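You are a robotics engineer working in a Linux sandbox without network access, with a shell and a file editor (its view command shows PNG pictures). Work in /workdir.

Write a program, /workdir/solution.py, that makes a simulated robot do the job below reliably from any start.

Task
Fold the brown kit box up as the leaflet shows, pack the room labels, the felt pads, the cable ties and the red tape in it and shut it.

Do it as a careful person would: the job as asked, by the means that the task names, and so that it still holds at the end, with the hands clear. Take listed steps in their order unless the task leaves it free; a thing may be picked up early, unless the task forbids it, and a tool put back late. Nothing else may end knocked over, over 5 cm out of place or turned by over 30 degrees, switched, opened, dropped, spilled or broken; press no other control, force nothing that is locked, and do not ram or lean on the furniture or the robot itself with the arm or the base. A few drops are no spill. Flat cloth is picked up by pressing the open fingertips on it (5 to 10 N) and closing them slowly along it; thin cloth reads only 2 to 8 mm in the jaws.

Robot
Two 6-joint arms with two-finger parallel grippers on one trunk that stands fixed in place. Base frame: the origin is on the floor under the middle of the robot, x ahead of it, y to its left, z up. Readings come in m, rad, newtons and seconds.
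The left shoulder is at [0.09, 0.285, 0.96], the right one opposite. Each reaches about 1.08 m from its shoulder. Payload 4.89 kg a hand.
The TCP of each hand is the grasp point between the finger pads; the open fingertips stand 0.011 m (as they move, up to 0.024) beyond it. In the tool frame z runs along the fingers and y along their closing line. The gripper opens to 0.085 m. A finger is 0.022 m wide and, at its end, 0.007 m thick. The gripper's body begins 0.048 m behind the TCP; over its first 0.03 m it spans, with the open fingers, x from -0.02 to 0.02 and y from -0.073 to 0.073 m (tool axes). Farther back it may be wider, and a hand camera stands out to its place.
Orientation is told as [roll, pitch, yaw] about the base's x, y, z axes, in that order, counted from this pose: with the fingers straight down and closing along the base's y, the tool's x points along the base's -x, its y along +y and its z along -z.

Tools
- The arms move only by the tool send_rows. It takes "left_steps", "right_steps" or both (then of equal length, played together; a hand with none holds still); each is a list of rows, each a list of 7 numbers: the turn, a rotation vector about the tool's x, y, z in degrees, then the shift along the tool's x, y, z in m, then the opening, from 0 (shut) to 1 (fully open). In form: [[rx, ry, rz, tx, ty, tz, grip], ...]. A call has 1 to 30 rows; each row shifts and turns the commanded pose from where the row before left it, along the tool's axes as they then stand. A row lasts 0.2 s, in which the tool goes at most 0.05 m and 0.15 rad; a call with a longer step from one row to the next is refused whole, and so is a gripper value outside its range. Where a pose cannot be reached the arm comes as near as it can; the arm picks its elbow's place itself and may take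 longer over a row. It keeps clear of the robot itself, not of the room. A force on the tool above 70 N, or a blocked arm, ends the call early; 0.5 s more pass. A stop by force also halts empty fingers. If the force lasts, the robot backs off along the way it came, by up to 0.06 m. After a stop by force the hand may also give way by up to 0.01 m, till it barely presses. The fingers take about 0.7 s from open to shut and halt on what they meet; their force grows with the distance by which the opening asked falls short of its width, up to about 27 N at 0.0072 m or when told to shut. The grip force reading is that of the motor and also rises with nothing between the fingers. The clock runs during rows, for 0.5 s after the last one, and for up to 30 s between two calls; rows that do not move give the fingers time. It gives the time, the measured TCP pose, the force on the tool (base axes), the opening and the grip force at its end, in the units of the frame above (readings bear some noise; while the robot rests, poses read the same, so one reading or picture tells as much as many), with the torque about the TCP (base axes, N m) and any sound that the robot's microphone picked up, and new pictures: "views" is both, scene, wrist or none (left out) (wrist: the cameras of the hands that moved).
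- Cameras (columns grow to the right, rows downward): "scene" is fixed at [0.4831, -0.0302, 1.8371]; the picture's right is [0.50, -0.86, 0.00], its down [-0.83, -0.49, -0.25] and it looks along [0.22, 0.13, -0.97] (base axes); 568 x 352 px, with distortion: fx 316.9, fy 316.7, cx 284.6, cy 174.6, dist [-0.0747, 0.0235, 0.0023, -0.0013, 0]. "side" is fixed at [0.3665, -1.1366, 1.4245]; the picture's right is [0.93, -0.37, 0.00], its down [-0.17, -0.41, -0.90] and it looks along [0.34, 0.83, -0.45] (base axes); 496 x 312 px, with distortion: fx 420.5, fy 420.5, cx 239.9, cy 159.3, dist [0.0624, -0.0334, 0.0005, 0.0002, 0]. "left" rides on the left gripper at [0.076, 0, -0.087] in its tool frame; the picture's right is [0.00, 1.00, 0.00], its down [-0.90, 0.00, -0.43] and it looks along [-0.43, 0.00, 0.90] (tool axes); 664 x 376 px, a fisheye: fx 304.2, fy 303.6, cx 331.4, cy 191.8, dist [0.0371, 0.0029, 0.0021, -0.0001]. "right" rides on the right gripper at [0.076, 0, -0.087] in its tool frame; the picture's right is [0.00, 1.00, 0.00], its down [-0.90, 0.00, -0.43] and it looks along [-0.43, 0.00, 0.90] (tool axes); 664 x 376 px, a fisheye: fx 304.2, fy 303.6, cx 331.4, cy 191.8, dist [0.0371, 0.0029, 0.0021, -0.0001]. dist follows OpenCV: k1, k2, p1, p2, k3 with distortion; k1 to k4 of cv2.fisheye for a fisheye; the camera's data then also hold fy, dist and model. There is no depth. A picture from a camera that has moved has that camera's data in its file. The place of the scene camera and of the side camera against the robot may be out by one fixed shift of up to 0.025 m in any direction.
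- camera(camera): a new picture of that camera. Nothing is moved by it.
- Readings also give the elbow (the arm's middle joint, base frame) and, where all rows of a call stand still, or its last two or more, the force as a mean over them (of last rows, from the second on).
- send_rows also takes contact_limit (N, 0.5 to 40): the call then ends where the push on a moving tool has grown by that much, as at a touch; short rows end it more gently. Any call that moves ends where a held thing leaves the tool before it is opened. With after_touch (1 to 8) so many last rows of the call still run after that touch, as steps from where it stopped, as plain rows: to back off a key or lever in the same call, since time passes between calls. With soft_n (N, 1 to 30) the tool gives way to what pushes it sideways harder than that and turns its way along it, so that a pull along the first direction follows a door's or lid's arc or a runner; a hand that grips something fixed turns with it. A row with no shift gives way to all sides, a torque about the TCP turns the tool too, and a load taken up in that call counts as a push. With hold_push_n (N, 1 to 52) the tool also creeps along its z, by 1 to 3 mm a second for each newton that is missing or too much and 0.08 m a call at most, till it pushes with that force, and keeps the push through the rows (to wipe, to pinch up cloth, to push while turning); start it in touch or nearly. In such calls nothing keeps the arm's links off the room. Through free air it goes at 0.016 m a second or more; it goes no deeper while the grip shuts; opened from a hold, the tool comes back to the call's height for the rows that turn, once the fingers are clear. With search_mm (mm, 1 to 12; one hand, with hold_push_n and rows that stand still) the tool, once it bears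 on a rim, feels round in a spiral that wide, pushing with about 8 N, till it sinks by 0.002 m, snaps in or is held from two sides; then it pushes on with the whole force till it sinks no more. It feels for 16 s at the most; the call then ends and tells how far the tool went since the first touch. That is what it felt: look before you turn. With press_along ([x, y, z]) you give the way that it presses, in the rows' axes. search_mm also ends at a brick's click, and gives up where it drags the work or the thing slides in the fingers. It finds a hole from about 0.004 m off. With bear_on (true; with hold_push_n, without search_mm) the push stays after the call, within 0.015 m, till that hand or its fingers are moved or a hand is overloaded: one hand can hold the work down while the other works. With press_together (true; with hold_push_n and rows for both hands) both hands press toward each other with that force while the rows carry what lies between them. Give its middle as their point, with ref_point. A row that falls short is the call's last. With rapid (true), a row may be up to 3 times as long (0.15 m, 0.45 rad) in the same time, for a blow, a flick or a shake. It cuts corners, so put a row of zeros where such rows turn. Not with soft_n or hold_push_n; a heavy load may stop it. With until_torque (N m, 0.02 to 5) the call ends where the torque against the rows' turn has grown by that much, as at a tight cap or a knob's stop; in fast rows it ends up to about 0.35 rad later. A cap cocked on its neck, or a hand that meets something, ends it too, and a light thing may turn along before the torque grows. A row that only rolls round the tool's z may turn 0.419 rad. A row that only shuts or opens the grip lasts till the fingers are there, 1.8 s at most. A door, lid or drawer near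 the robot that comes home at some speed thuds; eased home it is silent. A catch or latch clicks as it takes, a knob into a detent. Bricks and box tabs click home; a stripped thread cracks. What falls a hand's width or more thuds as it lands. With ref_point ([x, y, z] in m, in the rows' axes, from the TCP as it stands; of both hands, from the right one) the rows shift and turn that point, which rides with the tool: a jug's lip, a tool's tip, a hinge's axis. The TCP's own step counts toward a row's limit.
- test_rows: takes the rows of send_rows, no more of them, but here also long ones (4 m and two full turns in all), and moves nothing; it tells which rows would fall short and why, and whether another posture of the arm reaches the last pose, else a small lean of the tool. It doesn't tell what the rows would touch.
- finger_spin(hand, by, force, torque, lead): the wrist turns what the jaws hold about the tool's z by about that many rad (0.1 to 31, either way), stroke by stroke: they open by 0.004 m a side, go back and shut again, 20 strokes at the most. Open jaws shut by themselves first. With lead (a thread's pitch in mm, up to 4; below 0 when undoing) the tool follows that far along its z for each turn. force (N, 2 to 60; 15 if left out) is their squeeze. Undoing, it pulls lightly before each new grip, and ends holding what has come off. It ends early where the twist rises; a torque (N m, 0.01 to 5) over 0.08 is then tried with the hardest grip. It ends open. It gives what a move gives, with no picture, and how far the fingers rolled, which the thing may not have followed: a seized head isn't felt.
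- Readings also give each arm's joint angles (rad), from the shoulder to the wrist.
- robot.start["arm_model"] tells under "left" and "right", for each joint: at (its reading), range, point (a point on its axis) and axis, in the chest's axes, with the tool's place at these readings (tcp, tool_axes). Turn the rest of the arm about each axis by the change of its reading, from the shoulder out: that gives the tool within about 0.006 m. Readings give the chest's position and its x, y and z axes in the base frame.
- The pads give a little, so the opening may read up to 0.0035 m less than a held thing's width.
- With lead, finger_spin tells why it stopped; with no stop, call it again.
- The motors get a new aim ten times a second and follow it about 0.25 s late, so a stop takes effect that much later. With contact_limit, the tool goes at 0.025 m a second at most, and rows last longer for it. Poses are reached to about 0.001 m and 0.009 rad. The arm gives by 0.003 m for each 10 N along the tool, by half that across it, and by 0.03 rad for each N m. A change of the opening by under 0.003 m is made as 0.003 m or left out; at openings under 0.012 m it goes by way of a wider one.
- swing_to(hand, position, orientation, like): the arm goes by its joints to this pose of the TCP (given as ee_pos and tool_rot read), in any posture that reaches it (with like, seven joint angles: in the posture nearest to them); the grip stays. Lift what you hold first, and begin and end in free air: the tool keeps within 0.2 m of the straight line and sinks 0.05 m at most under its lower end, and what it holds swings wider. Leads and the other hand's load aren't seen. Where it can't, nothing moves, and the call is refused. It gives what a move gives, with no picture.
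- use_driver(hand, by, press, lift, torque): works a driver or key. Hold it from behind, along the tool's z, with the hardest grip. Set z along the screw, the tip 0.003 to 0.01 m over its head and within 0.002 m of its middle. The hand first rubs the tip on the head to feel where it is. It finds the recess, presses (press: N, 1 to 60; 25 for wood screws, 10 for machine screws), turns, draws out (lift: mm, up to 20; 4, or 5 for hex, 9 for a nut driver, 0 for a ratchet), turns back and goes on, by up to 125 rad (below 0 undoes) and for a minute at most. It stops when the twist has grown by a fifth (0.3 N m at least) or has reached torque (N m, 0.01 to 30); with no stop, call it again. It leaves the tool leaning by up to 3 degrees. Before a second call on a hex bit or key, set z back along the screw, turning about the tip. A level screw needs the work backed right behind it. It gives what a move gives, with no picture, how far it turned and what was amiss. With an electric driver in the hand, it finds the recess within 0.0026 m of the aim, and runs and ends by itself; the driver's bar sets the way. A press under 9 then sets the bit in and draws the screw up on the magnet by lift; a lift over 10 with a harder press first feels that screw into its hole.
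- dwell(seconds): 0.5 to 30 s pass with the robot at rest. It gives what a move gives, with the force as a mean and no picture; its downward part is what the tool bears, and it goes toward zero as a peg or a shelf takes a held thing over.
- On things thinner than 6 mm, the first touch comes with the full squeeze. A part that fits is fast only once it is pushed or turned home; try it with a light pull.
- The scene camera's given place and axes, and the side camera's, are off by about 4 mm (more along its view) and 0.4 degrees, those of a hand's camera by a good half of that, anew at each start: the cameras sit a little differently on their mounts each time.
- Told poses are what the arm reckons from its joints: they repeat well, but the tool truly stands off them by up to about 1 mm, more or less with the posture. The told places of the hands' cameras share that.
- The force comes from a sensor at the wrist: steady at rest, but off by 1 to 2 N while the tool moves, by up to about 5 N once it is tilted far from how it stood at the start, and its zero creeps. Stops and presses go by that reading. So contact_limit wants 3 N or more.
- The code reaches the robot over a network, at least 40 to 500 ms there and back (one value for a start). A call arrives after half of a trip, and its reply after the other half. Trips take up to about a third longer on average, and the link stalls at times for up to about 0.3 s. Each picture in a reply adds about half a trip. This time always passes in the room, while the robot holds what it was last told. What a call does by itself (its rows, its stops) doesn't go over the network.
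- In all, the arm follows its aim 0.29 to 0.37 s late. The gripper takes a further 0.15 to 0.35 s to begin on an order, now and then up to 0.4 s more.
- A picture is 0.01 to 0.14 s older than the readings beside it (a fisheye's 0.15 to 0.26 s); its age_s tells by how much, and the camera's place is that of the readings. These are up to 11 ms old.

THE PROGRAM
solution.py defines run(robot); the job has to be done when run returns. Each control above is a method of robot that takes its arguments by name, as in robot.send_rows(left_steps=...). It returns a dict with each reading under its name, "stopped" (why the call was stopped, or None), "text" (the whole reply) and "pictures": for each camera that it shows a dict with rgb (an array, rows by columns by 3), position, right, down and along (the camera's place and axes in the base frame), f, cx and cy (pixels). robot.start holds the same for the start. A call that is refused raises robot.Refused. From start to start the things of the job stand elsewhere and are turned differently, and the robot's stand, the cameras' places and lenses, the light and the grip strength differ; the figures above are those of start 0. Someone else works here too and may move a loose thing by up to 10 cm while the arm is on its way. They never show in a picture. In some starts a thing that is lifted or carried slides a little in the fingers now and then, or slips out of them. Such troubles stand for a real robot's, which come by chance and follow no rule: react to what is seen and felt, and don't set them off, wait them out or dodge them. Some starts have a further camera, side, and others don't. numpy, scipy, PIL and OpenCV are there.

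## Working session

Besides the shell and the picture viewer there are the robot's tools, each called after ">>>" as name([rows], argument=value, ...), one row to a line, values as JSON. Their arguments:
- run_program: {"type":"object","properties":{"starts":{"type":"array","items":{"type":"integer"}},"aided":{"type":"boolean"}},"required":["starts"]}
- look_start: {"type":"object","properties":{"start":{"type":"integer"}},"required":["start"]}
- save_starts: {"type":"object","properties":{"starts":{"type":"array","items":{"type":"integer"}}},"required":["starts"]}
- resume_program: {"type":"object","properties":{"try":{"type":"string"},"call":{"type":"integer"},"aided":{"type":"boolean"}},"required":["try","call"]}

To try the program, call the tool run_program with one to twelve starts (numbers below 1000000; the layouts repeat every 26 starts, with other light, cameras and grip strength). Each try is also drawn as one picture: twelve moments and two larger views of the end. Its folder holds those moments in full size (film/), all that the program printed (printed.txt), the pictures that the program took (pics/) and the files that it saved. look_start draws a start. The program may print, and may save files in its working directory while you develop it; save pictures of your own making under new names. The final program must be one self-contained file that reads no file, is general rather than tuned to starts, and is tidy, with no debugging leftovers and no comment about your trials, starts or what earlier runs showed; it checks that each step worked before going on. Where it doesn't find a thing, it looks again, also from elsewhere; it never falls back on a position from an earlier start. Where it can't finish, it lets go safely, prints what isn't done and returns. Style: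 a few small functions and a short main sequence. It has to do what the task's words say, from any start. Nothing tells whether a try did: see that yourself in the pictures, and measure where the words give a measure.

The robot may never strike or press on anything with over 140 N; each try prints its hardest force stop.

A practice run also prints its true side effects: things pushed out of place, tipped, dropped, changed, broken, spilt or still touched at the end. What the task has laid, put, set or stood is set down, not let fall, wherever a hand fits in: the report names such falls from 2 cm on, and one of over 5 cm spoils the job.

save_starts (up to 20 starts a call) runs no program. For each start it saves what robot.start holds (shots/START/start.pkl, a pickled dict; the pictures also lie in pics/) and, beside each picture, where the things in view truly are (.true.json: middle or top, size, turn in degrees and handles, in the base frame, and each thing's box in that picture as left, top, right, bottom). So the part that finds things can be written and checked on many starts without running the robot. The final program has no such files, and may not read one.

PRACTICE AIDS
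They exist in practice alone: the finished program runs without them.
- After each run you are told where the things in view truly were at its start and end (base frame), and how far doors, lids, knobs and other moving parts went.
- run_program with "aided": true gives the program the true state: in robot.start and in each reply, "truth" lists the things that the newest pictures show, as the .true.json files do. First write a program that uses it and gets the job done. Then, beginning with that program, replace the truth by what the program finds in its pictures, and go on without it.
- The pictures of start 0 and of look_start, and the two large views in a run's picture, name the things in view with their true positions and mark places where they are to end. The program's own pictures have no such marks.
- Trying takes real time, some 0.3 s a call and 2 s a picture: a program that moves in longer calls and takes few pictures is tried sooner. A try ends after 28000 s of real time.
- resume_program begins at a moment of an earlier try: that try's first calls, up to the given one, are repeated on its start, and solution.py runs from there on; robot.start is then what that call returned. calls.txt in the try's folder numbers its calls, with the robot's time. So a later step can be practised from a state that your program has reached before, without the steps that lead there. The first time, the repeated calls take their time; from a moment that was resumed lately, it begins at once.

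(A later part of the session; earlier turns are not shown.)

>>> run_program(starts=[300,301,302,303,304,305,306,307,308,309,310,311])

```text
start 300: the program ran to its end; ended at 834 s after 292 calls; force stops 0; side effects: none; picture: runs/059_start300/film.png
truly, at the start (base frame, m): brown kit box middle [0.792, -0.118, 0.741], turned 177.0 degrees; room labels middle [0.895, 0.31, 0.753], turned -87.0 degrees; brown kit box inside top [0.791, -0.12, 0.743], turned 177.0 degrees; felt pads middle [0.828, 0.255, 0.754], turned -95.0 degrees; cable ties middle [0.7, 0.295, 0.753], turned -88.0 degrees; red tape middle [0.767, 0.32, 0.753], turned -90.0 degrees; brown kit box right side middle [0.668, -0.112, 0.741], turned to 0.0 degrees (shut 90.0, open 0.0); brown kit box right back ear middle [0.662, -0.224, 0.741], turned to 0.0 degrees (shut 90.0, open 0.0); brown kit box right front ear middle [0.674, 0.001, 0.741], turned to -0.0 degrees (shut 90.0, open 0.0); goods tray middle [0.8, 0.285, 0.746], turned -90.0 degrees; brown kit box right lid wing middle [0.666, -0.339, 0.741], turned to 0.0 degrees (shut 90.0, open 0.0); brown kit box back wall middle [0.785, -0.233, 0.741], turned to -0.0 degrees (shut 90.0, open 0.0); brown kit box front wall middle [0.798, -0.004, 0.741], turned to -0.0 degrees (shut 90.0, open 0.0); brown kit box wall top middle [0.8, 0.026, 0.741], turned to -0.0 degrees (shut 90.0, open 0.0)
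truly, at the end (base frame, m): brown kit box middle [0.708, -0.036, 0.741], turned 179.0 degrees; room labels middle [0.669, -0.063, 0.752], turned -1.0 degrees; brown kit box inside top [0.708, -0.038, 0.743], turned 179.0 degrees; felt pads middle [0.747, -0.062, 0.753], turned -1.0 degrees; cable ties middle [0.67, -0.005, 0.752], turned 0.0 degrees; red tape middle [0.743, 0.0, 0.752], turned 118.0 degrees; brown kit box right lid wing middle [0.616, -0.038, 0.775], turned to 90.3 degrees (shut 90.0, open 0.0); brown kit box wall top middle [0.709, 0.048, 0.797], turned to 89.1 degrees (shut 90.0, open 0.0); brown kit box right side middle [0.611, -0.035, 0.769], turned to 89.3 degrees (shut 90.0, open 0.0); brown kit box lid middle [0.708, -0.043, 0.796], turned to 92.5 degrees (shut 90.0, open 0.0); brown kit box right front ear middle [0.642, 0.048, 0.769], turned to 89.6 degrees (shut 90.0, open 0.0); brown kit box lid flap middle [0.709, 0.04, 0.773], turned to 86.1 degrees (shut 90.0, open 0.0); brown kit box inner wall middle [0.709, 0.044, 0.77], turned to 91.4 degrees (shut 90.0, open 0.0); brown kit box front wall middle [0.709, 0.051, 0.769], turned to 89.5 degrees (shut 90.0, open 0.0); brown kit box right back ear middle [0.64, -0.118, 0.769], turned to 89.5 degrees (shut 90.0, open 0.0); brown kit box back wall middle [0.707, -0.124, 0.769], turned to 87.7 degrees (shut 90.0, open 0.0)
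truly, parts that move: brown kit box right side turns from 90 (shut) to 0 (open) degrees: 0 at the start, 0 to 145.1 on the way, 89.3 at the end; brown kit box right back ear turns from 90 (shut) to 0 (open) degrees: 0 at the start, -24.6 to 146.3 on the way, 89.5 at the end; brown kit box right front ear turns from 90 (shut) to 0 (open) degrees: -0 at the start, -24.6 to 146.7 on the way, 89.6 at the end; brown kit box right lid wing turns from 90 (shut) to 0 (open) degrees: 0 at the start, 0 to 152.4 on the way, 90.3 at the end; brown kit box back wall turns from 90 (shut) to 0 (open) degrees: -0 at the start, -0.3 to 90.5 on the way, 87.7 at the end; brown kit box front wall turns from 90 (shut) to 0 (open) degrees: -0 at the start, -0.1 to 90.8 on the way, 89.5 at the end; brown kit box wall top turns from 90 (shut) to 0 (open) degrees: -0 at the start, -0.1 to 90.9 on the way, 89.1 at the end; brown kit box lid flap turns from 90 (shut) to 0 (open) degrees: 0 at the start, -0.8 to 107 on the way, 86.1 at the end
The box is folded, packed and shut.

start 301: the program ran to its end; ended at 860 s after 291 calls; force stops 0; side effects: none; picture: runs/059_start301/film.png
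truly, at the start (base frame, m): brown kit box middle [0.767, -0.038, 0.741], turned -162.0 degrees; room labels middle [0.884, 0.338, 0.753], turned -82.0 degrees; brown kit box inside top [0.768, -0.04, 0.743], turned -162.0 degrees; felt pads middle [0.822, 0.277, 0.754], turned -90.0 degrees; cable ties middle [0.691, 0.306, 0.753], turned -83.0 degrees; red tape middle [0.755, 0.336, 0.753], turned -85.0 degrees; brown kit box right side middle [0.649, -0.076, 0.741], turned to 0.0 degrees (shut 90.0, open 0.0); goods tray middle [0.791, 0.305, 0.746], turned -85.0 degrees; brown kit box right front ear middle [0.615, 0.032, 0.741], turned to -0.0 degrees (shut 90.0, open 0.0); brown kit box right back ear middle [0.683, -0.183, 0.741], turned to 0.0 degrees (shut 90.0, open 0.0); brown kit box front wall middle [0.732, 0.071, 0.741], turned to -0.0 degrees (shut 90.0, open 0.0); brown kit box back wall middle [0.802, -0.147, 0.741], turned to -0.0 degrees (shut 90.0, open 0.0); brown kit box right lid wing middle [0.728, -0.288, 0.741], turned to 0.0 degrees (shut 90.0, open 0.0); brown kit box wall top middle [0.723, 0.1, 0.741], turned to -0.0 degrees (shut 90.0, open 0.0); brown kit box inner wall middle [0.714, 0.129, 0.741], turned to -0.0 degrees (shut 90.0, open 0.0)
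truly, at the end (base frame, m): brown kit box middle [0.709, -0.035, 0.741], turned 180.0 degrees; room labels middle [0.67, -0.064, 0.752], turned 1.0 degrees; brown kit box inside top [0.709, -0.036, 0.743], turned 180.0 degrees; felt pads middle [0.748, -0.061, 0.753], turned 0.0 degrees; cable ties middle [0.672, -0.006, 0.752], turned 1.0 degrees; red tape middle [0.744, 0.0, 0.752], turned 173.0 degrees; brown kit box right lid wing middle [0.617, -0.038, 0.775], turned to 90.6 degrees (shut 90.0, open 0.0); brown kit box right side middle [0.612, -0.034, 0.769], turned to 89.3 degrees (shut 90.0, open 0.0); brown kit box wall top middle [0.709, 0.049, 0.797], turned to 89.8 degrees (shut 90.0, open 0.0); brown kit box lid middle [0.709, -0.042, 0.796], turned to 92.5 degrees (shut 90.0, open 0.0); brown kit box right front ear middle [0.641, 0.049, 0.769], turned to 89.6 degrees (shut 90.0, open 0.0); brown kit box lid flap middle [0.709, 0.041, 0.773], turned to 86.1 degrees (shut 90.0, open 0.0); brown kit box inner wall middle [0.709, 0.046, 0.769], turned to 90.7 degrees (shut 90.0, open 0.0); brown kit box front wall middle [0.709, 0.052, 0.769], turned to 89.5 degrees (shut 90.0, open 0.0); brown kit box right back ear middle [0.641, -0.118, 0.769], turned to 89.5 degrees (shut 90.0, open 0.0); brown kit box back wall middle [0.709, -0.122, 0.769], turned to 87.7 degrees (shut 90.0, open 0.0)
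truly, parts that move: brown kit box right side turns from 90 (shut) to 0 (open) degrees: 0 at the start, 0 to 146.7 on the way, 89.3 at the end; brown kit box right front ear turns from 90 (shut) to 0 (open) degrees: -0 at the start, -27.9 to 147.2 on the way, 89.6 at the end; brown kit box right back ear turns from 90 (shut) to 0 (open) degrees: 0 at the start, -27.9 to 147.4 on the way, 89.5 at the end; brown kit box front wall turns from 90 (shut) to 0 (open) degrees: -0 at the start, -0.1 to 90.7 on the way, 89.5 at the end; brown kit box back wall turns from 90 (shut) to 0 (open) degrees: -0 at the start, -0.3 to 90.5 on the way, 87.7 at the end; brown kit box right lid wing turns from 90 (shut) to 0 (open) degrees: 0 at the start, 0 to 152.7 on the way, 90.6 at the end; brown kit box wall top turns from 90 (shut) to 0 (open) degrees: -0 at the start, -1.2 to 91.3 on the way, 89.8 at the end; brown kit box inner wall turns from 90 (shut) to 0 (open) degrees: -0 at the start, -0 to 122.9 on the way, 90.7 at the end
The box is folded, packed and shut.

start 302: the program ran to its end; ended at 924 s after 298 calls; force stops 0; side effects: none; picture: runs/059_start302/film.png
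truly, at the start (base frame, m): brown kit box middle [0.788, -0.033, 0.741], turned 164.0 degrees; room labels middle [0.777, 0.51, 0.753], turned -10.0 degrees; brown kit box inside top [0.787, -0.034, 0.743], turned 164.0 degrees; felt pads middle [0.815, 0.432, 0.754], turned -18.0 degrees; cable ties middle [0.746, 0.317, 0.753], turned -11.0 degrees; red tape middle [0.738, 0.388, 0.753], turned -13.0 degrees; brown kit box right back ear middle [0.637, -0.106, 0.741], turned to 0.0 degrees (shut 90.0, open 0.0); brown kit box right side middle [0.669, 0.002, 0.741], turned to -0.0 degrees (shut 90.0, open 0.0); brown kit box back wall middle [0.756, -0.142, 0.741], turned to -0.0 degrees (shut 90.0, open 0.0); brown kit box right lid wing middle [0.615, -0.218, 0.741], turned to 0.0 degrees (shut 90.0, open 0.0); brown kit box lid middle [0.725, -0.247, 0.741], turned to -0.0 degrees (shut 90.0, open 0.0); brown kit box right front ear middle [0.701, 0.11, 0.741], turned to -0.0 degrees (shut 90.0, open 0.0); brown kit box front wall middle [0.82, 0.077, 0.741], turned to -0.0 degrees (shut 90.0, open 0.0); brown kit box left back ear middle [0.875, -0.176, 0.741], turned to 0.0 degrees (shut 90.0, open 0.0); brown kit box wall top middle [0.829, 0.106, 0.741], turned to -0.0 degrees (shut 90.0, open 0.0); goods tray middle [0.779, 0.412, 0.746], turned -13.0 degrees
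truly, at the end (base frame, m): brown kit box middle [0.735, -0.038, 0.741], turned 180.0 degrees; room labels middle [0.697, -0.069, 0.752], turned 0.0 degrees; brown kit box inside top [0.735, -0.04, 0.743], turned 180.0 degrees; felt pads middle [0.776, -0.066, 0.753], turned 0.0 degrees; cable ties middle [0.696, -0.011, 0.752], turned 0.0 degrees; red tape middle [0.77, -0.007, 0.752], turned -177.0 degrees; brown kit box right lid wing middle [0.644, -0.041, 0.775], turned to 90.5 degrees (shut 90.0, open 0.0); brown kit box right side middle [0.639, -0.038, 0.769], turned to 89.3 degrees (shut 90.0, open 0.0); brown kit box wall top middle [0.736, 0.045, 0.797], turned to 89.3 degrees (shut 90.0, open 0.0); brown kit box lid middle [0.735, -0.045, 0.796], turned to 92.5 degrees (shut 90.0, open 0.0); brown kit box right front ear middle [0.668, 0.046, 0.769], turned to 89.6 degrees (shut 90.0, open 0.0); brown kit box lid flap middle [0.736, 0.038, 0.773], turned to 86.1 degrees (shut 90.0, open 0.0); brown kit box inner wall middle [0.736, 0.042, 0.769], turned to 91.1 degrees (shut 90.0, open 0.0); brown kit box front wall middle [0.736, 0.049, 0.769], turned to 89.5 degrees (shut 90.0, open 0.0); brown kit box right back ear middle [0.668, -0.121, 0.769], turned to 89.5 degrees (shut 90.0, open 0.0); brown kit box back wall middle [0.735, -0.126, 0.769], turned to 87.7 degrees (shut 90.0, open 0.0)
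truly, parts that move: brown kit box right back ear turns from 90 (shut) to 0 (open) degrees: 0 at the start, -27.9 to 147.3 on the way, 89.5 at the end; brown kit box right side turns from 90 (shut) to 0 (open) degrees: -0 at the start, -0 to 146.8 on the way, 89.3 at the end; brown kit box back wall turns from 90 (shut) to 0 (open) degrees: -0 at the start, -0 to 90.5 on the way, 87.7 at the end; brown kit box right lid wing turns from 90 (shut) to 0 (open) degrees: 0 at the start, 0 to 152.6 on the way, 90.5 at the end; brown kit box lid turns from 90 (shut) to 0 (open) degrees: -0 at the start, -0.9 to 92.5 on the way, 92.5 at the end; brown kit box right front ear turns from 90 (shut) to 0 (open) degrees: -0 at the start, -27.9 to 147.5 on the way, 89.6 at the end; brown kit box front wall turns from 90 (shut) to 0 (open) degrees: -0 at the start, -0.1 to 90.6 on the way, 89.5 at the end; brown kit box left back ear turns from 90 (shut) to 0 (open) degrees: 0 at the start, -24.2 to 146.1 on the way, 89.5 at the end
The box is folded, packed and shut.

start 303: the program ran to its end; ended at 802 s after 294 calls; force stops 0; side effects: none; picture: runs/059_start303/film.png
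truly, at the start (base frame, m): brown kit box middle [0.784, -0.031, 0.741], turned -159.0 degrees; room labels middle [0.853, 0.402, 0.753], turned -81.0 degrees; brown kit box inside top [0.785, -0.033, 0.743], turned -159.0 degrees; felt pads middle [0.792, 0.34, 0.754], turned -89.0 degrees; cable ties middle [0.66, 0.366, 0.753], turned -82.0 degrees; red tape middle [0.724, 0.398, 0.753], turned -84.0 degrees; brown kit box right side middle [0.668, -0.076, 0.741], turned to 0.0 degrees (shut 90.0, open 0.0); brown kit box right front ear middle [0.628, 0.029, 0.741], turned to -0.0 degrees (shut 90.0, open 0.0); brown kit box right back ear middle [0.708, -0.181, 0.741], turned to 0.0 degrees (shut 90.0, open 0.0); brown kit box front wall middle [0.743, 0.075, 0.741], turned to -0.0 degrees (shut 90.0, open 0.0); brown kit box wall top middle [0.732, 0.104, 0.741], turned to -0.0 degrees (shut 90.0, open 0.0); brown kit box inner wall middle [0.721, 0.133, 0.741], turned to -0.0 degrees (shut 90.0, open 0.0); goods tray middle [0.761, 0.367, 0.746], turned -84.0 degrees; brown kit box back wall middle [0.825, -0.138, 0.741], turned to -0.0 degrees (shut 90.0, open 0.0); brown kit box right lid wing middle [0.759, -0.284, 0.741], turned to 0.0 degrees (shut 90.0, open 0.0); brown kit box left side middle [0.9, 0.013, 0.741], turned to 0.0 degrees (shut 90.0, open 0.0)
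truly, at the end (base frame, m): brown kit box middle [0.707, -0.037, 0.741], turned 180.0 degrees; room labels middle [0.665, -0.066, 0.752], turned 0.0 degrees; brown kit box inside top [0.707, -0.038, 0.743], turned 180.0 degrees; felt pads middle [0.743, -0.065, 0.753], turned -1.0 degrees; cable ties middle [0.666, -0.008, 0.752], turned 0.0 degrees; red tape middle [0.742, -0.004, 0.752], turned 106.0 degrees; brown kit box right lid wing middle [0.615, -0.04, 0.775], turned to 90.6 degrees (shut 90.0, open 0.0); brown kit box wall top middle [0.707, 0.047, 0.797], turned to 89.0 degrees (shut 90.0, open 0.0); brown kit box lid middle [0.707, -0.044, 0.796], turned to 92.4 degrees (shut 90.0, open 0.0); brown kit box right side middle [0.61, -0.036, 0.769], turned to 89.3 degrees (shut 90.0, open 0.0); brown kit box right front ear middle [0.64, 0.047, 0.769], turned to 89.6 degrees (shut 90.0, open 0.0); brown kit box lid flap middle [0.707, 0.039, 0.773], turned to 86.1 degrees (shut 90.0, open 0.0); brown kit box inner wall middle [0.707, 0.043, 0.77], turned to 91.5 degrees (shut 90.0, open 0.0); brown kit box front wall middle [0.707, 0.05, 0.769], turned to 89.5 degrees (shut 90.0, open 0.0); brown kit box right back ear middle [0.639, -0.12, 0.769], turned to 89.5 degrees (shut 90.0, open 0.0); brown kit box back wall middle [0.706, -0.124, 0.769], turned to 87.7 degrees (shut 90.0, open 0.0)
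truly, parts that move: brown kit box right side turns from 90 (shut) to 0 (open) degrees: 0 at the start, 0 to 146.6 on the way, 89.3 at the end; brown kit box right front ear turns from 90 (shut) to 0 (open) degrees: -0 at the start, -27.9 to 147.1 on the way, 89.6 at the end; brown kit box right back ear turns from 90 (shut) to 0 (open) degrees: 0 at the start, -27.9 to 146.5 on the way, 89.5 at the end; brown kit box front wall turns from 90 (shut) to 0 (open) degrees: -0 at the start, -0.2 to 90.6 on the way, 89.5 at the end; brown kit box wall top turns from 90 (shut) to 0 (open) degrees: -0 at the start, -1.2 to 91.5 on the way, 89 at the end; brown kit box inner wall turns from 90 (shut) to 0 (open) degrees: -0 at the start, -0 to 123.6 on the way, 91.5 at the end; brown kit box back wall turns from 90 (shut) to 0 (open) degrees: -0 at the start, -0 to 90.4 on the way, 87.7 at the end; brown kit box right lid wing turns from 90 (shut) to 0 (open) degrees: 0 at the start, 0 to 153 on the way, 90.6 at the end
The box is folded, packed and shut.

start 304: the program ran to its end; ended at 893 s after 303 calls; force stops 0; side effects: none; picture: runs/059_start304/film.png
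truly, at the start (base frame, m): brown kit box middle [0.81, -0.044, 0.741], turned -161.0 degrees; room labels middle [0.853, 0.346, 0.753], turned -80.0 degrees; brown kit box inside top [0.81, -0.045, 0.743], turned -161.0 degrees; felt pads middle [0.793, 0.284, 0.754], turned -88.0 degrees; cable ties middle [0.661, 0.308, 0.753], turned -81.0 degrees; red tape middle [0.725, 0.341, 0.753], turned -83.0 degrees; brown kit box right side middle [0.693, -0.085, 0.741], turned to 0.0 degrees (shut 90.0, open 0.0); brown kit box right front ear middle [0.655, 0.021, 0.741], turned to -0.0 degrees (shut 90.0, open 0.0); brown kit box right back ear middle [0.73, -0.191, 0.741], turned to 0.0 degrees (shut 90.0, open 0.0); brown kit box right lid wing middle [0.778, -0.295, 0.741], turned to 0.0 degrees (shut 90.0, open 0.0); brown kit box front wall middle [0.772, 0.064, 0.741], turned to -0.0 degrees (shut 90.0, open 0.0); goods tray middle [0.761, 0.31, 0.746], turned -83.0 degrees; brown kit box back wall middle [0.848, -0.152, 0.741], turned to -0.0 degrees (shut 90.0, open 0.0); brown kit box wall top middle [0.761, 0.093, 0.741], turned to -0.0 degrees (shut 90.0, open 0.0); brown kit box inner wall middle [0.751, 0.122, 0.741], turned to -0.0 degrees (shut 90.0, open 0.0)
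truly, at the end (base frame, m): brown kit box middle [0.713, -0.034, 0.741], turned -179.0 degrees; room labels middle [0.675, -0.062, 0.752], turned 0.0 degrees; brown kit box inside top [0.713, -0.036, 0.743], turned -179.0 degrees; felt pads middle [0.753, -0.059, 0.753], turned 1.0 degrees; cable ties middle [0.675, -0.004, 0.752], turned 0.0 degrees; red tape middle [0.747, 0.001, 0.752], turned 137.0 degrees; brown kit box right lid wing middle [0.621, -0.04, 0.775], turned to 90.9 degrees (shut 90.0, open 0.0); brown kit box wall top middle [0.711, 0.049, 0.797], turned to 90.3 degrees (shut 90.0, open 0.0); brown kit box lid middle [0.713, -0.042, 0.796], turned to 92.5 degrees (shut 90.0, open 0.0); brown kit box right side middle [0.616, -0.036, 0.769], turned to 89.3 degrees (shut 90.0, open 0.0); brown kit box right front ear middle [0.644, 0.048, 0.769], turned to 89.6 degrees (shut 90.0, open 0.0); brown kit box lid flap middle [0.711, 0.041, 0.773], turned to 86.1 degrees (shut 90.0, open 0.0); brown kit box inner wall middle [0.711, 0.046, 0.769], turned to 90.1 degrees (shut 90.0, open 0.0); brown kit box front wall middle [0.711, 0.052, 0.769], turned to 89.5 degrees (shut 90.0, open 0.0); brown kit box right back ear middle [0.647, -0.119, 0.769], turned to 89.5 degrees (shut 90.0, open 0.0); brown kit box back wall middle [0.714, -0.122, 0.769], turned to 87.7 degrees (shut 90.0, open 0.0)
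truly, parts that move: brown kit box right side turns from 90 (shut) to 0 (open) degrees: 0 at the start, 0 to 146.7 on the way, 89.3 at the end; brown kit box right front ear turns from 90 (shut) to 0 (open) degrees: -0 at the start, -27.9 to 146.5 on the way, 89.6 at the end; brown kit box right back ear turns from 90 (shut) to 0 (open) degrees: 0 at the start, -27.9 to 145.8 on the way, 89.5 at the end; brown kit box right lid wing turns from 90 (shut) to 0 (open) degrees: 0 at the start, 0 to 153.3 on the way, 90.9 at the end; brown kit box front wall turns from 90 (shut) to 0 (open) degrees: -0 at the start, -0.1 to 90.9 on the way, 89.5 at the end; brown kit box back wall turns from 90 (shut) to 0 (open) degrees: -0 at the start, -0 to 90.5 on the way, 87.7 at the end; brown kit box wall top turns from 90 (shut) to 0 (open) degrees: -0 at the start, -1.2 to 92.2 on the way, 90.3 at the end; brown kit box inner wall turns from 90 (shut) to 0 (open) degrees: -0 at the start, -0 to 124.2 on the way, 90.1 at the end
The box is folded, packed and shut.

start 305: the program ran to its end; ended at 849 s after 301 calls; force stops 0; side effects: none; picture: runs/059_start305/film.png
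truly, at the start (base frame, m): brown kit box middle [0.746, -0.049, 0.741], turned -176.0 degrees; room labels middle [0.885, 0.35, 0.753], turned -88.0 degrees; brown kit box inside top [0.746, -0.05, 0.743], turned -176.0 degrees; felt pads middle [0.817, 0.296, 0.754], turned -96.0 degrees; cable ties middle [0.69, 0.337, 0.753], turned -89.0 degrees; red tape middle [0.757, 0.361, 0.753], turned -91.0 degrees; brown kit box right back ear middle [0.63, -0.169, 0.741], turned to 0.0 degrees (shut 90.0, open 0.0); brown kit box right side middle [0.622, -0.057, 0.741], turned to 0.0 degrees (shut 90.0, open 0.0); goods tray middle [0.79, 0.326, 0.746], turned -91.0 degrees; brown kit box right lid wing middle [0.648, -0.283, 0.741], turned to 0.0 degrees (shut 90.0, open 0.0); brown kit box right front ear middle [0.614, 0.055, 0.741], turned to -0.0 degrees (shut 90.0, open 0.0); brown kit box back wall middle [0.754, -0.163, 0.741], turned to -0.0 degrees (shut 90.0, open 0.0); brown kit box inner wall middle [0.734, 0.126, 0.741], turned to -0.0 degrees (shut 90.0, open 0.0); brown kit box lid middle [0.761, -0.271, 0.741], turned to 0.0 degrees (shut 90.0, open 0.0); brown kit box front wall middle [0.738, 0.065, 0.741], turned to -0.0 degrees (shut 90.0, open 0.0); brown kit box wall top middle [0.736, 0.096, 0.741], turned to -0.0 degrees (shut 90.0, open 0.0)
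truly, at the end (base frame, m): brown kit box middle [0.71, -0.042, 0.741], turned 180.0 degrees; room labels middle [0.671, -0.07, 0.752], turned 0.0 degrees; brown kit box inside top [0.71, -0.044, 0.743], turned 180.0 degrees; felt pads middle [0.75, -0.069, 0.753], turned -1.0 degrees; cable ties middle [0.673, -0.012, 0.752], turned -1.0 degrees; red tape middle [0.746, -0.008, 0.752], turned 165.0 degrees; brown kit box right lid wing middle [0.618, -0.045, 0.775], turned to 90.0 degrees (shut 90.0, open 0.0); brown kit box wall top middle [0.71, 0.041, 0.797], turned to 88.4 degrees (shut 90.0, open 0.0); brown kit box lid middle [0.709, -0.05, 0.796], turned to 92.4 degrees (shut 90.0, open 0.0); brown kit box right side middle [0.613, -0.042, 0.769], turned to 89.3 degrees (shut 90.0, open 0.0); brown kit box right front ear middle [0.643, 0.041, 0.769], turned to 89.6 degrees (shut 90.0, open 0.0); brown kit box lid flap middle [0.71, 0.033, 0.773], turned to 86.1 degrees (shut 90.0, open 0.0); brown kit box inner wall middle [0.71, 0.038, 0.77], turned to 92.0 degrees (shut 90.0, open 0.0); brown kit box front wall middle [0.71, 0.044, 0.769], turned to 89.5 degrees (shut 90.0, open 0.0); brown kit box right back ear middle [0.641, -0.125, 0.769], turned to 89.5 degrees (shut 90.0, open 0.0); brown kit box back wall middle [0.709, -0.13, 0.769], turned to 87.7 degrees (shut 90.0, open 0.0)
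truly, parts that move: brown kit box right back ear turns from 90 (shut) to 0 (open) degrees: 0 at the start, -27.9 to 146.1 on the way, 89.5 at the end; brown kit box right side turns from 90 (shut) to 0 (open) degrees: 0 at the start, 0 to 146.7 on the way, 89.3 at the end; brown kit box right lid wing turns from 90 (shut) to 0 (open) degrees: 0 at the start, 0 to 152.1 on the way, 90 at the end; brown kit box right front ear turns from 90 (shut) to 0 (open) degrees: -0 at the start, -27.9 to 146.9 on the way, 89.6 at the end; brown kit box back wall turns from 90 (shut) to 0 (open) degrees: -0 at the start, -0.5 to 90.5 on the way, 87.7 at the end; brown kit box inner wall turns from 90 (shut) to 0 (open) degrees: -0 at the start, -0 to 123.5 on the way, 92 at the end; brown kit box lid turns from 90 (shut) to 0 (open) degrees: 0 at the start, -0.9 to 92.5 on the way, 92.4 at the end; brown kit box front wall turns from 90 (shut) to 0 (open) degrees: -0 at the start, -0.1 to 90.7 on the way, 89.5 at the end
The box is folded, packed and shut.

start 306: the program ran to its end; ended at 847 s after 302 calls; force stops 0; side effects: none; picture: runs/059_start306/film.png
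truly, at the start (base frame, m): brown kit box middle [0.779, 0.016, 0.741], turned 160.0 degrees; room labels middle [0.895, 0.41, 0.753], turned -87.0 degrees; brown kit box inside top [0.779, 0.014, 0.743], turned 160.0 degrees; felt pads middle [0.828, 0.355, 0.754], turned -95.0 degrees; cable ties middle [0.7, 0.395, 0.753], turned -88.0 degrees; red tape middle [0.767, 0.42, 0.753], turned -90.0 degrees; brown kit box right lid wing middle [0.597, -0.16, 0.741], turned to 0.0 degrees (shut 90.0, open 0.0); brown kit box right back ear middle [0.625, -0.049, 0.741], turned to 0.0 degrees (shut 90.0, open 0.0); brown kit box lid middle [0.705, -0.195, 0.741], turned to 0.0 degrees (shut 90.0, open 0.0); brown kit box back wall middle [0.741, -0.092, 0.741], turned to -0.0 degrees (shut 90.0, open 0.0); brown kit box right side middle [0.662, 0.057, 0.741], turned to 0.0 degrees (shut 90.0, open 0.0); brown kit box lid flap middle [0.67, -0.293, 0.741], turned to 0.0 degrees (shut 90.0, open 0.0); goods tray middle [0.8, 0.385, 0.746], turned -90.0 degrees; brown kit box left lid wing middle [0.81, -0.236, 0.741], turned to 0.0 degrees (shut 90.0, open 0.0); brown kit box left back ear middle [0.859, -0.132, 0.741], turned to 0.0 degrees (shut 90.0, open 0.0); brown kit box right front ear middle [0.7, 0.163, 0.741], turned to -0.0 degrees (shut 90.0, open 0.0)
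truly, at the end (base frame, m): brown kit box middle [0.709, -0.049, 0.741], turned 180.0 degrees; room labels middle [0.674, -0.078, 0.752], turned 0.0 degrees; brown kit box inside top [0.709, -0.051, 0.743], turned 180.0 degrees; felt pads middle [0.75, -0.076, 0.753], turned 0.0 degrees; cable ties middle [0.674, -0.019, 0.752], turned 0.0 degrees; red tape middle [0.746, -0.015, 0.752], turned 118.0 degrees; brown kit box right lid wing middle [0.617, -0.053, 0.775], turned to 90.2 degrees (shut 90.0, open 0.0); brown kit box wall top middle [0.709, 0.034, 0.797], turned to 88.3 degrees (shut 90.0, open 0.0); brown kit box lid middle [0.709, -0.056, 0.796], turned to 92.4 degrees (shut 90.0, open 0.0); brown kit box right side middle [0.612, -0.049, 0.769], turned to 89.3 degrees (shut 90.0, open 0.0); brown kit box right front ear middle [0.642, 0.034, 0.769], turned to 89.6 degrees (shut 90.0, open 0.0); brown kit box lid flap middle [0.709, 0.027, 0.773], turned to 86.2 degrees (shut 90.0, open 0.0); brown kit box inner wall middle [0.709, 0.031, 0.77], turned to 92.1 degrees (shut 90.0, open 0.0); brown kit box front wall middle [0.709, 0.038, 0.769], turned to 89.5 degrees (shut 90.0, open 0.0); brown kit box right back ear middle [0.642, -0.133, 0.769], turned to 89.5 degrees (shut 90.0, open 0.0); brown kit box back wall middle [0.709, -0.137, 0.769], turned to 87.7 degrees (shut 90.0, open 0.0)
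truly, parts that move: brown kit box right lid wing turns from 90 (shut) to 0 (open) degrees: 0 at the start, 0 to 152.4 on the way, 90.2 at the end; brown kit box right back ear turns from 90 (shut) to 0 (open) degrees: 0 at the start, -27.9 to 145.8 on the way, 89.5 at the end; brown kit box lid turns from 90 (shut) to 0 (open) degrees: 0 at the start, -1 to 92.4 on the way, 92.4 at the end; brown kit box back wall turns from 90 (shut) to 0 (open) degrees: -0 at the start, -0 to 90.5 on the way, 87.7 at the end; brown kit box right side turns from 90 (shut) to 0 (open) degrees: 0 at the start, 0 to 146.7 on the way, 89.3 at the end; brown kit box lid flap turns from 90 (shut) to 0 (open) degrees: 0 at the start, -1.4 to 106.3 on the way, 86.2 at the end; brown kit box left lid wing turns from 90 (shut) to 0 (open) degrees: 0 at the start, 0 to 151.3 on the way, 89.7 at the end; brown kit box left back ear turns from 90 (shut) to 0 (open) degrees: 0 at the start, -24.3 to 147 on the way, 89.5 at the end
The box is folded, packed and shut.

start 307: the program ran to its end; ended at 982 s after 362 calls; force stops 0; side effects: none; picture: runs/059_start307/film.png
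truly, at the start (base frame, m): brown kit box middle [0.765, 0.047, 0.741], turned 180.0 degrees; room labels middle [0.913, 0.394, 0.753], turned -79.0 degrees; brown kit box inside top [0.765, 0.045, 0.743], turned 180.0 degrees; felt pads middle [0.855, 0.33, 0.754], turned -87.0 degrees; cable ties middle [0.722, 0.352, 0.753], turned -80.0 degrees; red tape middle [0.785, 0.386, 0.753], turned -82.0 degrees; brown kit box right back ear middle [0.641, -0.066, 0.741], turned to 0.0 degrees (shut 90.0, open 0.0); brown kit box back wall middle [0.765, -0.067, 0.741], turned to -0.0 degrees (shut 90.0, open 0.0); brown kit box right lid wing middle [0.652, -0.18, 0.741], turned to 0.0 degrees (shut 90.0, open 0.0); brown kit box right side middle [0.641, 0.047, 0.741], turned to -0.0 degrees (shut 90.0, open 0.0); brown kit box lid middle [0.765, -0.176, 0.741], turned to 0.0 degrees (shut 90.0, open 0.0); brown kit box left back ear middle [0.889, -0.066, 0.741], turned to 0.0 degrees (shut 90.0, open 0.0); brown kit box lid flap middle [0.765, -0.281, 0.741], turned to 0.0 degrees (shut 90.0, open 0.0); brown kit box right front ear middle [0.641, 0.159, 0.741], turned to -0.0 degrees (shut 90.0, open 0.0); brown kit box left lid wing middle [0.879, -0.18, 0.741], turned to 0.0 degrees (shut 90.0, open 0.0); brown kit box front wall middle [0.765, 0.161, 0.741], turned to -0.0 degrees (shut 90.0, open 0.0)
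truly, at the end (base frame, m): brown kit box middle [0.729, -0.04, 0.741], turned 180.0 degrees; room labels middle [0.689, -0.071, 0.752], turned 0.0 degrees; brown kit box inside top [0.729, -0.042, 0.743], turned 180.0 degrees; felt pads middle [0.767, -0.068, 0.753], turned 1.0 degrees; cable ties middle [0.689, -0.013, 0.752], turned 0.0 degrees; red tape middle [0.763, -0.009, 0.752], turned -113.0 degrees; brown kit box right lid wing middle [0.637, -0.044, 0.775], turned to 90.3 degrees (shut 90.0, open 0.0); brown kit box right side middle [0.632, -0.04, 0.769], turned to 89.3 degrees (shut 90.0, open 0.0); brown kit box wall top middle [0.729, 0.043, 0.797], turned to 89.8 degrees (shut 90.0, open 0.0); brown kit box lid middle [0.729, -0.047, 0.796], turned to 92.5 degrees (shut 90.0, open 0.0); brown kit box right front ear middle [0.662, 0.043, 0.769], turned to 89.6 degrees (shut 90.0, open 0.0); brown kit box lid flap middle [0.729, 0.036, 0.773], turned to 86.1 degrees (shut 90.0, open 0.0); brown kit box inner wall middle [0.729, 0.04, 0.769], turned to 90.6 degrees (shut 90.0, open 0.0); brown kit box front wall middle [0.729, 0.047, 0.769], turned to 89.5 degrees (shut 90.0, open 0.0); brown kit box right back ear middle [0.662, -0.124, 0.769], turned to 89.5 degrees (shut 90.0, open 0.0); brown kit box back wall middle [0.729, -0.128, 0.769], turned to 87.7 degrees (shut 90.0, open 0.0)
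truly, parts that move: brown kit box right back ear turns from 90 (shut) to 0 (open) degrees: 0 at the start, -27.9 to 147.7 on the way, 89.5 at the end; brown kit box back wall turns from 90 (shut) to 0 (open) degrees: -0 at the start, -0 to 90.5 on the way, 87.7 at the end; brown kit box right lid wing turns from 90 (shut) to 0 (open) degrees: 0 at the start, 0 to 152.3 on the way, 90.3 at the end; brown kit box right side turns from 90 (shut) to 0 (open) degrees: -0 at the start, -0 to 146.7 on the way, 89.3 at the end; brown kit box lid turns from 90 (shut) to 0 (open) degrees: 0 at the start, -1.6 to 92.5 on the way, 92.5 at the end; brown kit box left back ear turns from 90 (shut) to 0 (open) degrees: 0 at the start, -23.2 to 146.3 on the way, 89.5 at the end; brown kit box lid flap turns from 90 (shut) to 0 (open) degrees: 0 at the start, -0.9 to 107.2 on the way, 86.1 at the end; brown kit box right front ear turns from 90 (shut) to 0 (open) degrees: -0 at the start, -27.9 to 149.3 on the way, 89.6 at the end
pack cable ties: the cable ties is not between the fingers
pack cable ties: the cable ties is not between the fingers
The box is folded, packed and shut.

start 308: the program ran to its end; ended at 872 s after 309 calls; force stops 0; side effects: none; picture: runs/059_start308/film.png
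truly, at the start (base frame, m): brown kit box middle [0.796, -0.082, 0.741], turned 164.0 degrees; room labels middle [0.895, 0.31, 0.753], turned -87.0 degrees; brown kit box inside top [0.795, -0.083, 0.743], turned 164.0 degrees; felt pads middle [0.828, 0.255, 0.754], turned -95.0 degrees; cable ties middle [0.7, 0.295, 0.753], turned -88.0 degrees; red tape middle [0.767, 0.32, 0.753], turned -90.0 degrees; brown kit box right back ear middle [0.645, -0.155, 0.741], turned to 0.0 degrees (shut 90.0, open 0.0); brown kit box right side middle [0.677, -0.046, 0.741], turned to 0.0 degrees (shut 90.0, open 0.0); brown kit box right lid wing middle [0.623, -0.267, 0.741], turned to 0.0 degrees (shut 90.0, open 0.0); brown kit box right front ear middle [0.709, 0.061, 0.741], turned to -0.0 degrees (shut 90.0, open 0.0); brown kit box back wall middle [0.764, -0.191, 0.741], turned to -0.0 degrees (shut 90.0, open 0.0); brown kit box lid middle [0.733, -0.296, 0.741], turned to 0.0 degrees (shut 90.0, open 0.0); brown kit box front wall middle [0.828, 0.028, 0.741], turned to -0.0 degrees (shut 90.0, open 0.0)
truly, at the end (base frame, m): brown kit box middle [0.715, -0.044, 0.741], turned 179.0 degrees; room labels middle [0.676, -0.073, 0.752], turned 0.0 degrees; brown kit box inside top [0.715, -0.046, 0.743], turned 179.0 degrees; felt pads middle [0.754, -0.072, 0.753], turned -1.0 degrees; cable ties middle [0.676, -0.015, 0.752], turned 0.0 degrees; red tape middle [0.75, -0.013, 0.752], turned 130.0 degrees; brown kit box right lid wing middle [0.623, -0.046, 0.775], turned to 90.9 degrees (shut 90.0, open 0.0); brown kit box wall top middle [0.716, 0.039, 0.797], turned to 88.7 degrees (shut 90.0, open 0.0); brown kit box right side middle [0.618, -0.043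, 0.769], turned to 89.3 degrees (shut 90.0, open 0.0); brown kit box lid middle [0.714, -0.051, 0.796], turned to 92.4 degrees (shut 90.0, open 0.0); brown kit box right front ear middle [0.648, 0.04, 0.769], turned to 89.6 degrees (shut 90.0, open 0.0); brown kit box lid flap middle [0.716, 0.031, 0.773], turned to 86.2 degrees (shut 90.0, open 0.0); brown kit box inner wall middle [0.716, 0.036, 0.77], turned to 91.8 degrees (shut 90.0, open 0.0); brown kit box front wall middle [0.716, 0.042, 0.769], turned to 89.5 degrees (shut 90.0, open 0.0); brown kit box right back ear middle [0.646, -0.127, 0.769], turned to 89.5 degrees (shut 90.0, open 0.0); brown kit box back wall middle [0.713, -0.132, 0.769], turned to 87.7 degrees (shut 90.0, open 0.0)
truly, parts that move: brown kit box right back ear turns from 90 (shut) to 0 (open) degrees: 0 at the start, -27.9 to 147.3 on the way, 89.5 at the end; brown kit box right side turns from 90 (shut) to 0 (open) degrees: 0 at the start, 0 to 146.7 on the way, 89.3 at the end; brown kit box right lid wing turns from 90 (shut) to 0 (open) degrees: 0 at the start, 0 to 153.4 on the way, 90.9 at the end; brown kit box right front ear turns from 90 (shut) to 0 (open) degrees: -0 at the start, -27.9 to 147.4 on the way, 89.6 at the end; brown kit box back wall turns from 90 (shut) to 0 (open) degrees: -0 at the start, -0.2 to 90.5 on the way, 87.7 at the end; brown kit box lid turns from 90 (shut) to 0 (open) degrees: 0 at the start, -0.9 to 92.4 on the way, 92.4 at the end; brown kit box front wall turns from 90 (shut) to 0 (open) degrees: -0 at the start, -0.1 to 90.8 on the way, 89.5 at the end; brown kit box lid flap turns from 90 (shut) to 0 (open) degrees: 0 at the start, -1.1 to 106.4 on the way, 86.2 at the end
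The box is folded, packed and shut.

start 309: the program ran to its end; ended at 808 s after 297 calls; force stops 0; side effects: none; picture: runs/059_start309/film.png
truly, at the start (base frame, m): brown kit box middle [0.811, -0.09, 0.741], turned 172.0 degrees; room labels middle [0.895, 0.31, 0.753], turned -87.0 degrees; brown kit box inside top [0.811, -0.092, 0.743], turned 172.0 degrees; felt pads middle [0.828, 0.255, 0.754], turned -95.0 degrees; cable ties middle [0.7, 0.295, 0.753], turned -88.0 degrees; red tape middle [0.767, 0.32, 0.753], turned -90.0 degrees; brown kit box right back ear middle [0.673, -0.185, 0.741], turned to 0.0 degrees (shut 90.0, open 0.0); brown kit box right side middle [0.688, -0.073, 0.741], turned to 0.0 degrees (shut 90.0, open 0.0); brown kit box right front ear middle [0.704, 0.038, 0.741], turned to -0.0 degrees (shut 90.0, open 0.0); brown kit box right lid wing middle [0.668, -0.3, 0.741], turned to 0.0 degrees (shut 90.0, open 0.0); goods tray middle [0.8, 0.285, 0.746], turned -90.0 degrees; brown kit box back wall middle [0.796, -0.204, 0.741], turned to -0.0 degrees (shut 90.0, open 0.0)
truly, at the end (base frame, m): brown kit box middle [0.709, -0.04, 0.741], turned 178.0 degrees; room labels middle [0.669, -0.068, 0.752], turned -1.0 degrees; brown kit box inside top [0.709, -0.042, 0.743], turned 178.0 degrees; felt pads middle [0.746, -0.069, 0.753], turned -2.0 degrees; cable ties middle [0.671, -0.01, 0.752], turned -2.0 degrees; red tape middle [0.744, -0.007, 0.752], turned -176.0 degrees; brown kit box right lid wing middle [0.617, -0.041, 0.775], turned to 90.0 degrees (shut 90.0, open 0.0); brown kit box wall top middle [0.711, 0.043, 0.797], turned to 89.0 degrees (shut 90.0, open 0.0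); brown kit box right side middle [0.612, -0.037, 0.769], turned to 89.3 degrees (shut 90.0, open 0.0); brown kit box lid middle [0.709, -0.047, 0.796], turned to 92.4 degrees (shut 90.0, open 0.0); brown kit box right front ear middle [0.644, 0.045, 0.769], turned to 89.6 degrees (shut 90.0, open 0.0); brown kit box lid flap middle [0.711, 0.036, 0.773], turned to 86.1 degrees (shut 90.0, open 0.0); brown kit box inner wall middle [0.711, 0.04, 0.77], turned to 91.5 degrees (shut 90.0, open 0.0); brown kit box front wall middle [0.711, 0.047, 0.769], turned to 89.5 degrees (shut 90.0, open 0.0); brown kit box right back ear middle [0.639, -0.122, 0.769], turned to 89.5 degrees (shut 90.0, open 0.0); brown kit box back wall middle [0.706, -0.128, 0.769], turned to 87.7 degrees (shut 90.0, open 0.0)
truly, parts that move: brown kit box right back ear turns from 90 (shut) to 0 (open) degrees: 0 at the start, -27.9 to 147.5 on the way, 89.5 at the end; brown kit box right side turns from 90 (shut) to 0 (open) degrees: 0 at the start, 0 to 146.8 on the way, 89.3 at the end; brown kit box right front ear turns from 90 (shut) to 0 (open) degrees: -0 at the start, -27.9 to 147.7 on the way, 89.6 at the end; brown kit box right lid wing turns from 90 (shut) to 0 (open) degrees: 0 at the start, 0 to 152.1 on the way, 90 at the end; brown kit box back wall turns from 90 (shut) to 0 (open) degrees: -0 at the start, -0.4 to 90.5 on the way, 87.7 at the end; brown kit box lid flap turns from 90 (shut) to 0 (open) degrees: 0 at the start, -1.3 to 107.4 on the way, 86.1 at the end; brown kit box lid turns from 90 (shut) to 0 (open) degrees: 0 at the start, -1.4 to 92.5 on the way, 92.4 at the end; brown kit box left lid wing turns from 90 (shut) to 0 (open) degrees: 0 at the start, 0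 to 151.6 on the way, 89.7 at the end
The box is folded, packed and shut.

start 310: the program ran to its end; ended at 1014 s after 352 calls; force stops 0; side effects: none; picture: runs/059_start310/film.png
truly, at the start (base frame, m): brown kit box middle [0.464, -0.622, 0.741], turned 123.0 degrees; room labels middle [0.81, -0.403, 0.753], turned -127.0 degrees; brown kit box inside top [0.463, -0.623, 0.743], turned 123.0 degrees; felt pads middle [0.724, -0.402, 0.754], turned -135.0 degrees; cable ties middle [0.652, -0.289, 0.753], turned -128.0 degrees; red tape middle [0.719, -0.313, 0.753], turned -130.0 degrees; brown kit box right side middle [0.396, -0.518, 0.741], turned to 0.0 degrees (shut 90.0, open 0.0); brown kit box right front ear middle [0.49, -0.457, 0.741], turned to -0.0 degrees (shut 90.0, open 0.0); brown kit box right back ear middle [0.302, -0.58, 0.741], turned to 0.0 degrees (shut 90.0, open 0.0); brown kit box front wall middle [0.56, -0.56, 0.741], turned to -0.0 degrees (shut 90.0, open 0.0); brown kit box wall top middle [0.585, -0.543, 0.741], turned to -0.0 degrees (shut 90.0, open 0.0); brown kit box back wall middle [0.368, -0.685, 0.741], turned to -0.0 degrees (shut 90.0, open 0.0); brown kit box inner wall middle [0.611, -0.526, 0.741], turned to -0.0 degrees (shut 90.0, open 0.0); brown kit box right lid wing middle [0.212, -0.652, 0.741], turned to 0.0 degrees (shut 90.0, open 0.0); brown kit box left side middle [0.532, -0.726, 0.741], turned to 0.0 degrees (shut 90.0, open 0.0); brown kit box lid middle [0.277, -0.745, 0.741], turned to -0.0 degrees (shut 90.0, open 0.0)
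truly, at the end (base frame, m): brown kit box middle [0.528, -0.483, 0.741], turned 135.0 degrees; room labels middle [0.481, -0.477, 0.752], turned 135.0 degrees; brown kit box inside top [0.526, -0.484, 0.743], turned 135.0 degrees; felt pads middle [0.537, -0.53, 0.753], turned 135.0 degrees; cable ties middle [0.521, -0.436, 0.752], turned 135.0 degrees; red tape middle [0.576, -0.484, 0.752], turned 95.0 degrees; brown kit box right lid wing middle [0.46, -0.42, 0.774], turned to 90.4 degrees (shut 90.0, open 0.0); brown kit box wall top middle [0.587, -0.424, 0.797], turned to 86.6 degrees (shut 90.0, open 0.0); brown kit box right side middle [0.459, -0.414, 0.769], turned to 89.4 degrees (shut 90.0, open 0.0); brown kit box lid middle [0.523, -0.488, 0.796], turned to 92.7 degrees (shut 90.0, open 0.0); brown kit box right front ear middle [0.539, -0.376, 0.769], turned to 89.6 degrees (shut 90.0, open 0.0); brown kit box lid flap middle [0.581, -0.429, 0.772], turned to 85.8 degrees (shut 90.0, open 0.0); brown kit box inner wall middle [0.584, -0.426, 0.77], turned to 93.9 degrees (shut 90.0, open 0.0); brown kit box front wall middle [0.589, -0.422, 0.769], turned to 89.5 degrees (shut 90.0, open 0.0); brown kit box right back ear middle [0.421, -0.494, 0.769], turned to 89.5 degrees (shut 90.0, open 0.0); brown kit box back wall middle [0.465, -0.545, 0.769], turned to 87.7 degrees (shut 90.0, open 0.0)
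truly, parts that move: brown kit box right side turns from 90 (shut) to 0 (open) degrees: 0 at the start, 0 to 146.9 on the way, 89.4 at the end; brown kit box right front ear turns from 90 (shut) to 0 (open) degrees: -0 at the start, -27.9 to 147.4 on the way, 89.6 at the end; brown kit box right back ear turns from 90 (shut) to 0 (open) degrees: 0 at the start, -27.9 to 146.8 on the way, 89.5 at the end; brown kit box front wall turns from 90 (shut) to 0 (open) degrees: -0 at the start, -0.1 to 90.5 on the way, 89.5 at the end; brown kit box wall top turns from 90 (shut) to 0 (open) degrees: -0 at the start, -1.6 to 89.8 on the way, 86.6 at the end; brown kit box back wall turns from 90 (shut) to 0 (open) degrees: -0 at the start, -0.4 to 90.5 on the way, 87.7 at the end; brown kit box inner wall turns from 90 (shut) to 0 (open) degrees: -0 at the start, -0 to 125.8 on the way, 93.9 at the end; brown kit box right lid wing turns from 90 (shut) to 0 (open) degrees: 0 at the start, 0 to 152.7 on the way, 90.4 at the end
The box is folded, packed and shut.

start 311: the program ran to its end; ended at 966 s after 353 calls; force stops 2, the hardest at 70 N; side effects: none; picture: runs/059_start311/film.png
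truly, at the start (base frame, m): brown kit box middle [0.808, -0.068, 0.741], turned 154.0 degrees; room labels middle [0.781, 0.25, 0.753], turned -166.0 degrees; brown kit box inside top [0.808, -0.069, 0.743], turned 154.0 degrees; felt pads middle [0.714, 0.305, 0.754], turned -174.0 degrees; cable ties middle [0.729, 0.439, 0.753], turned -167.0 degrees; red tape middle [0.766, 0.378, 0.753], turned -169.0 degrees; brown kit box right back ear middle [0.648, -0.116, 0.741], turned to 0.0 degrees (shut 90.0, open 0.0); goods tray middle [0.738, 0.339, 0.746], turned -169.0 degrees; brown kit box right side middle [0.696, -0.014, 0.741], turned to 0.0 degrees (shut 90.0, open 0.0); brown kit box right lid wing middle [0.608, -0.223, 0.741], turned to 0.0 degrees (shut 90.0, open 0.0); brown kit box back wall middle [0.759, -0.171, 0.741], turned to -0.0 degrees (shut 90.0, open 0.0); brown kit box right front ear middle [0.745, 0.087, 0.741], turned to -0.0 degrees (shut 90.0, open 0.0); brown kit box lid middle [0.712, -0.269, 0.741], turned to 0.0 degrees (shut 90.0, open 0.0); brown kit box lid flap middle [0.667, -0.363, 0.741], turned to 0.0 degrees (shut 90.0, open 0.0); brown kit box front wall middle [0.858, 0.035, 0.741], turned to -0.0 degrees (shut 90.0, open 0.0)
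truly, at the end (base frame, m): brown kit box middle [0.72, -0.041, 0.741], turned 178.0 degrees; room labels middle [0.682, -0.068, 0.752], turned 178.0 degrees; brown kit box inside top [0.72, -0.043, 0.743], turned 178.0 degrees; felt pads middle [0.759, -0.069, 0.753], turned 178.0 degrees; cable ties middle [0.682, -0.01, 0.752], turned 178.0 degrees; red tape middle [0.756, -0.007, 0.752], turned 67.0 degrees; brown kit box right lid wing middle [0.628, -0.042, 0.775], turned to 90.6 degrees (shut 90.0, open 0.0); brown kit box wall top middle [0.723, 0.042, 0.797], turned to 89.1 degrees (shut 90.0, open 0.0); brown kit box lid middle [0.72, -0.048, 0.796], turned to 92.4 degrees (shut 90.0, open 0.0); brown kit box right side middle [0.623, -0.038, 0.769], turned to 89.3 degrees (shut 90.0, open 0.0); brown kit box right front ear middle [0.655, 0.044, 0.769], turned to 89.6 degrees (shut 90.0, open 0.0); brown kit box lid flap middle [0.722, 0.035, 0.773], turned to 86.1 degrees (shut 90.0, open 0.0); brown kit box inner wall middle [0.722, 0.039, 0.77], turned to 91.4 degrees (shut 90.0, open 0.0); brown kit box front wall middle [0.723, 0.046, 0.769], turned to 89.5 degrees (shut 90.0, open 0.0); brown kit box right back ear middle [0.65, -0.123, 0.769], turned to 89.5 degrees (shut 90.0, open 0.0); brown kit box back wall middle [0.718, -0.129, 0.769], turned to 87.7 degrees (shut 90.0, open 0.0)
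truly, parts that move: brown kit box right back ear turns from 90 (shut) to 0 (open) degrees: 0 at the start, -27.9 to 147.7 on the way, 89.5 at the end; brown kit box right side turns from 90 (shut) to 0 (open) degrees: 0 at the start, 0 to 146.8 on the way, 89.3 at the end; brown kit box right lid wing turns from 90 (shut) to 0 (open) degrees: 0 at the start, 0 to 152.8 on the way, 90.6 at the end; brown kit box back wall turns from 90 (shut) to 0 (open) degrees: -0 at the start, -0 to 90.5 on the way, 87.7 at the end; brown kit box right front ear turns from 90 (shut) to 0 (open) degrees: -0 at the start, -27.9 to 146.1 on the way, 89.6 at the end; brown kit box lid turns from 90 (shut) to 0 (open) degrees: 0 at the start, -1.5 to 92.5 on the way, 92.4 at the end; brown kit box lid flap turns from 90 (shut) to 0 (open) degrees: 0 at the start, -1.2 to 109.7 on the way, 86.1 at the end; brown kit box front wall turns from 90 (shut) to 0 (open) degrees: -0 at the start, -0.1 to 90.7 on the way, 89.5 at the end
raise back wall: stopped in row 1 (left hand): the force on the tool passed its limit at 70 N (the readings are from after the stop); the commanded pose is now the measured one
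raise back wall: stopped in row 1 (left hand): the force on the tool passed its limit at 70 N (the readings are from after the stop); the commanded pose is now the measured one
The box is folded, packed and shut.
```

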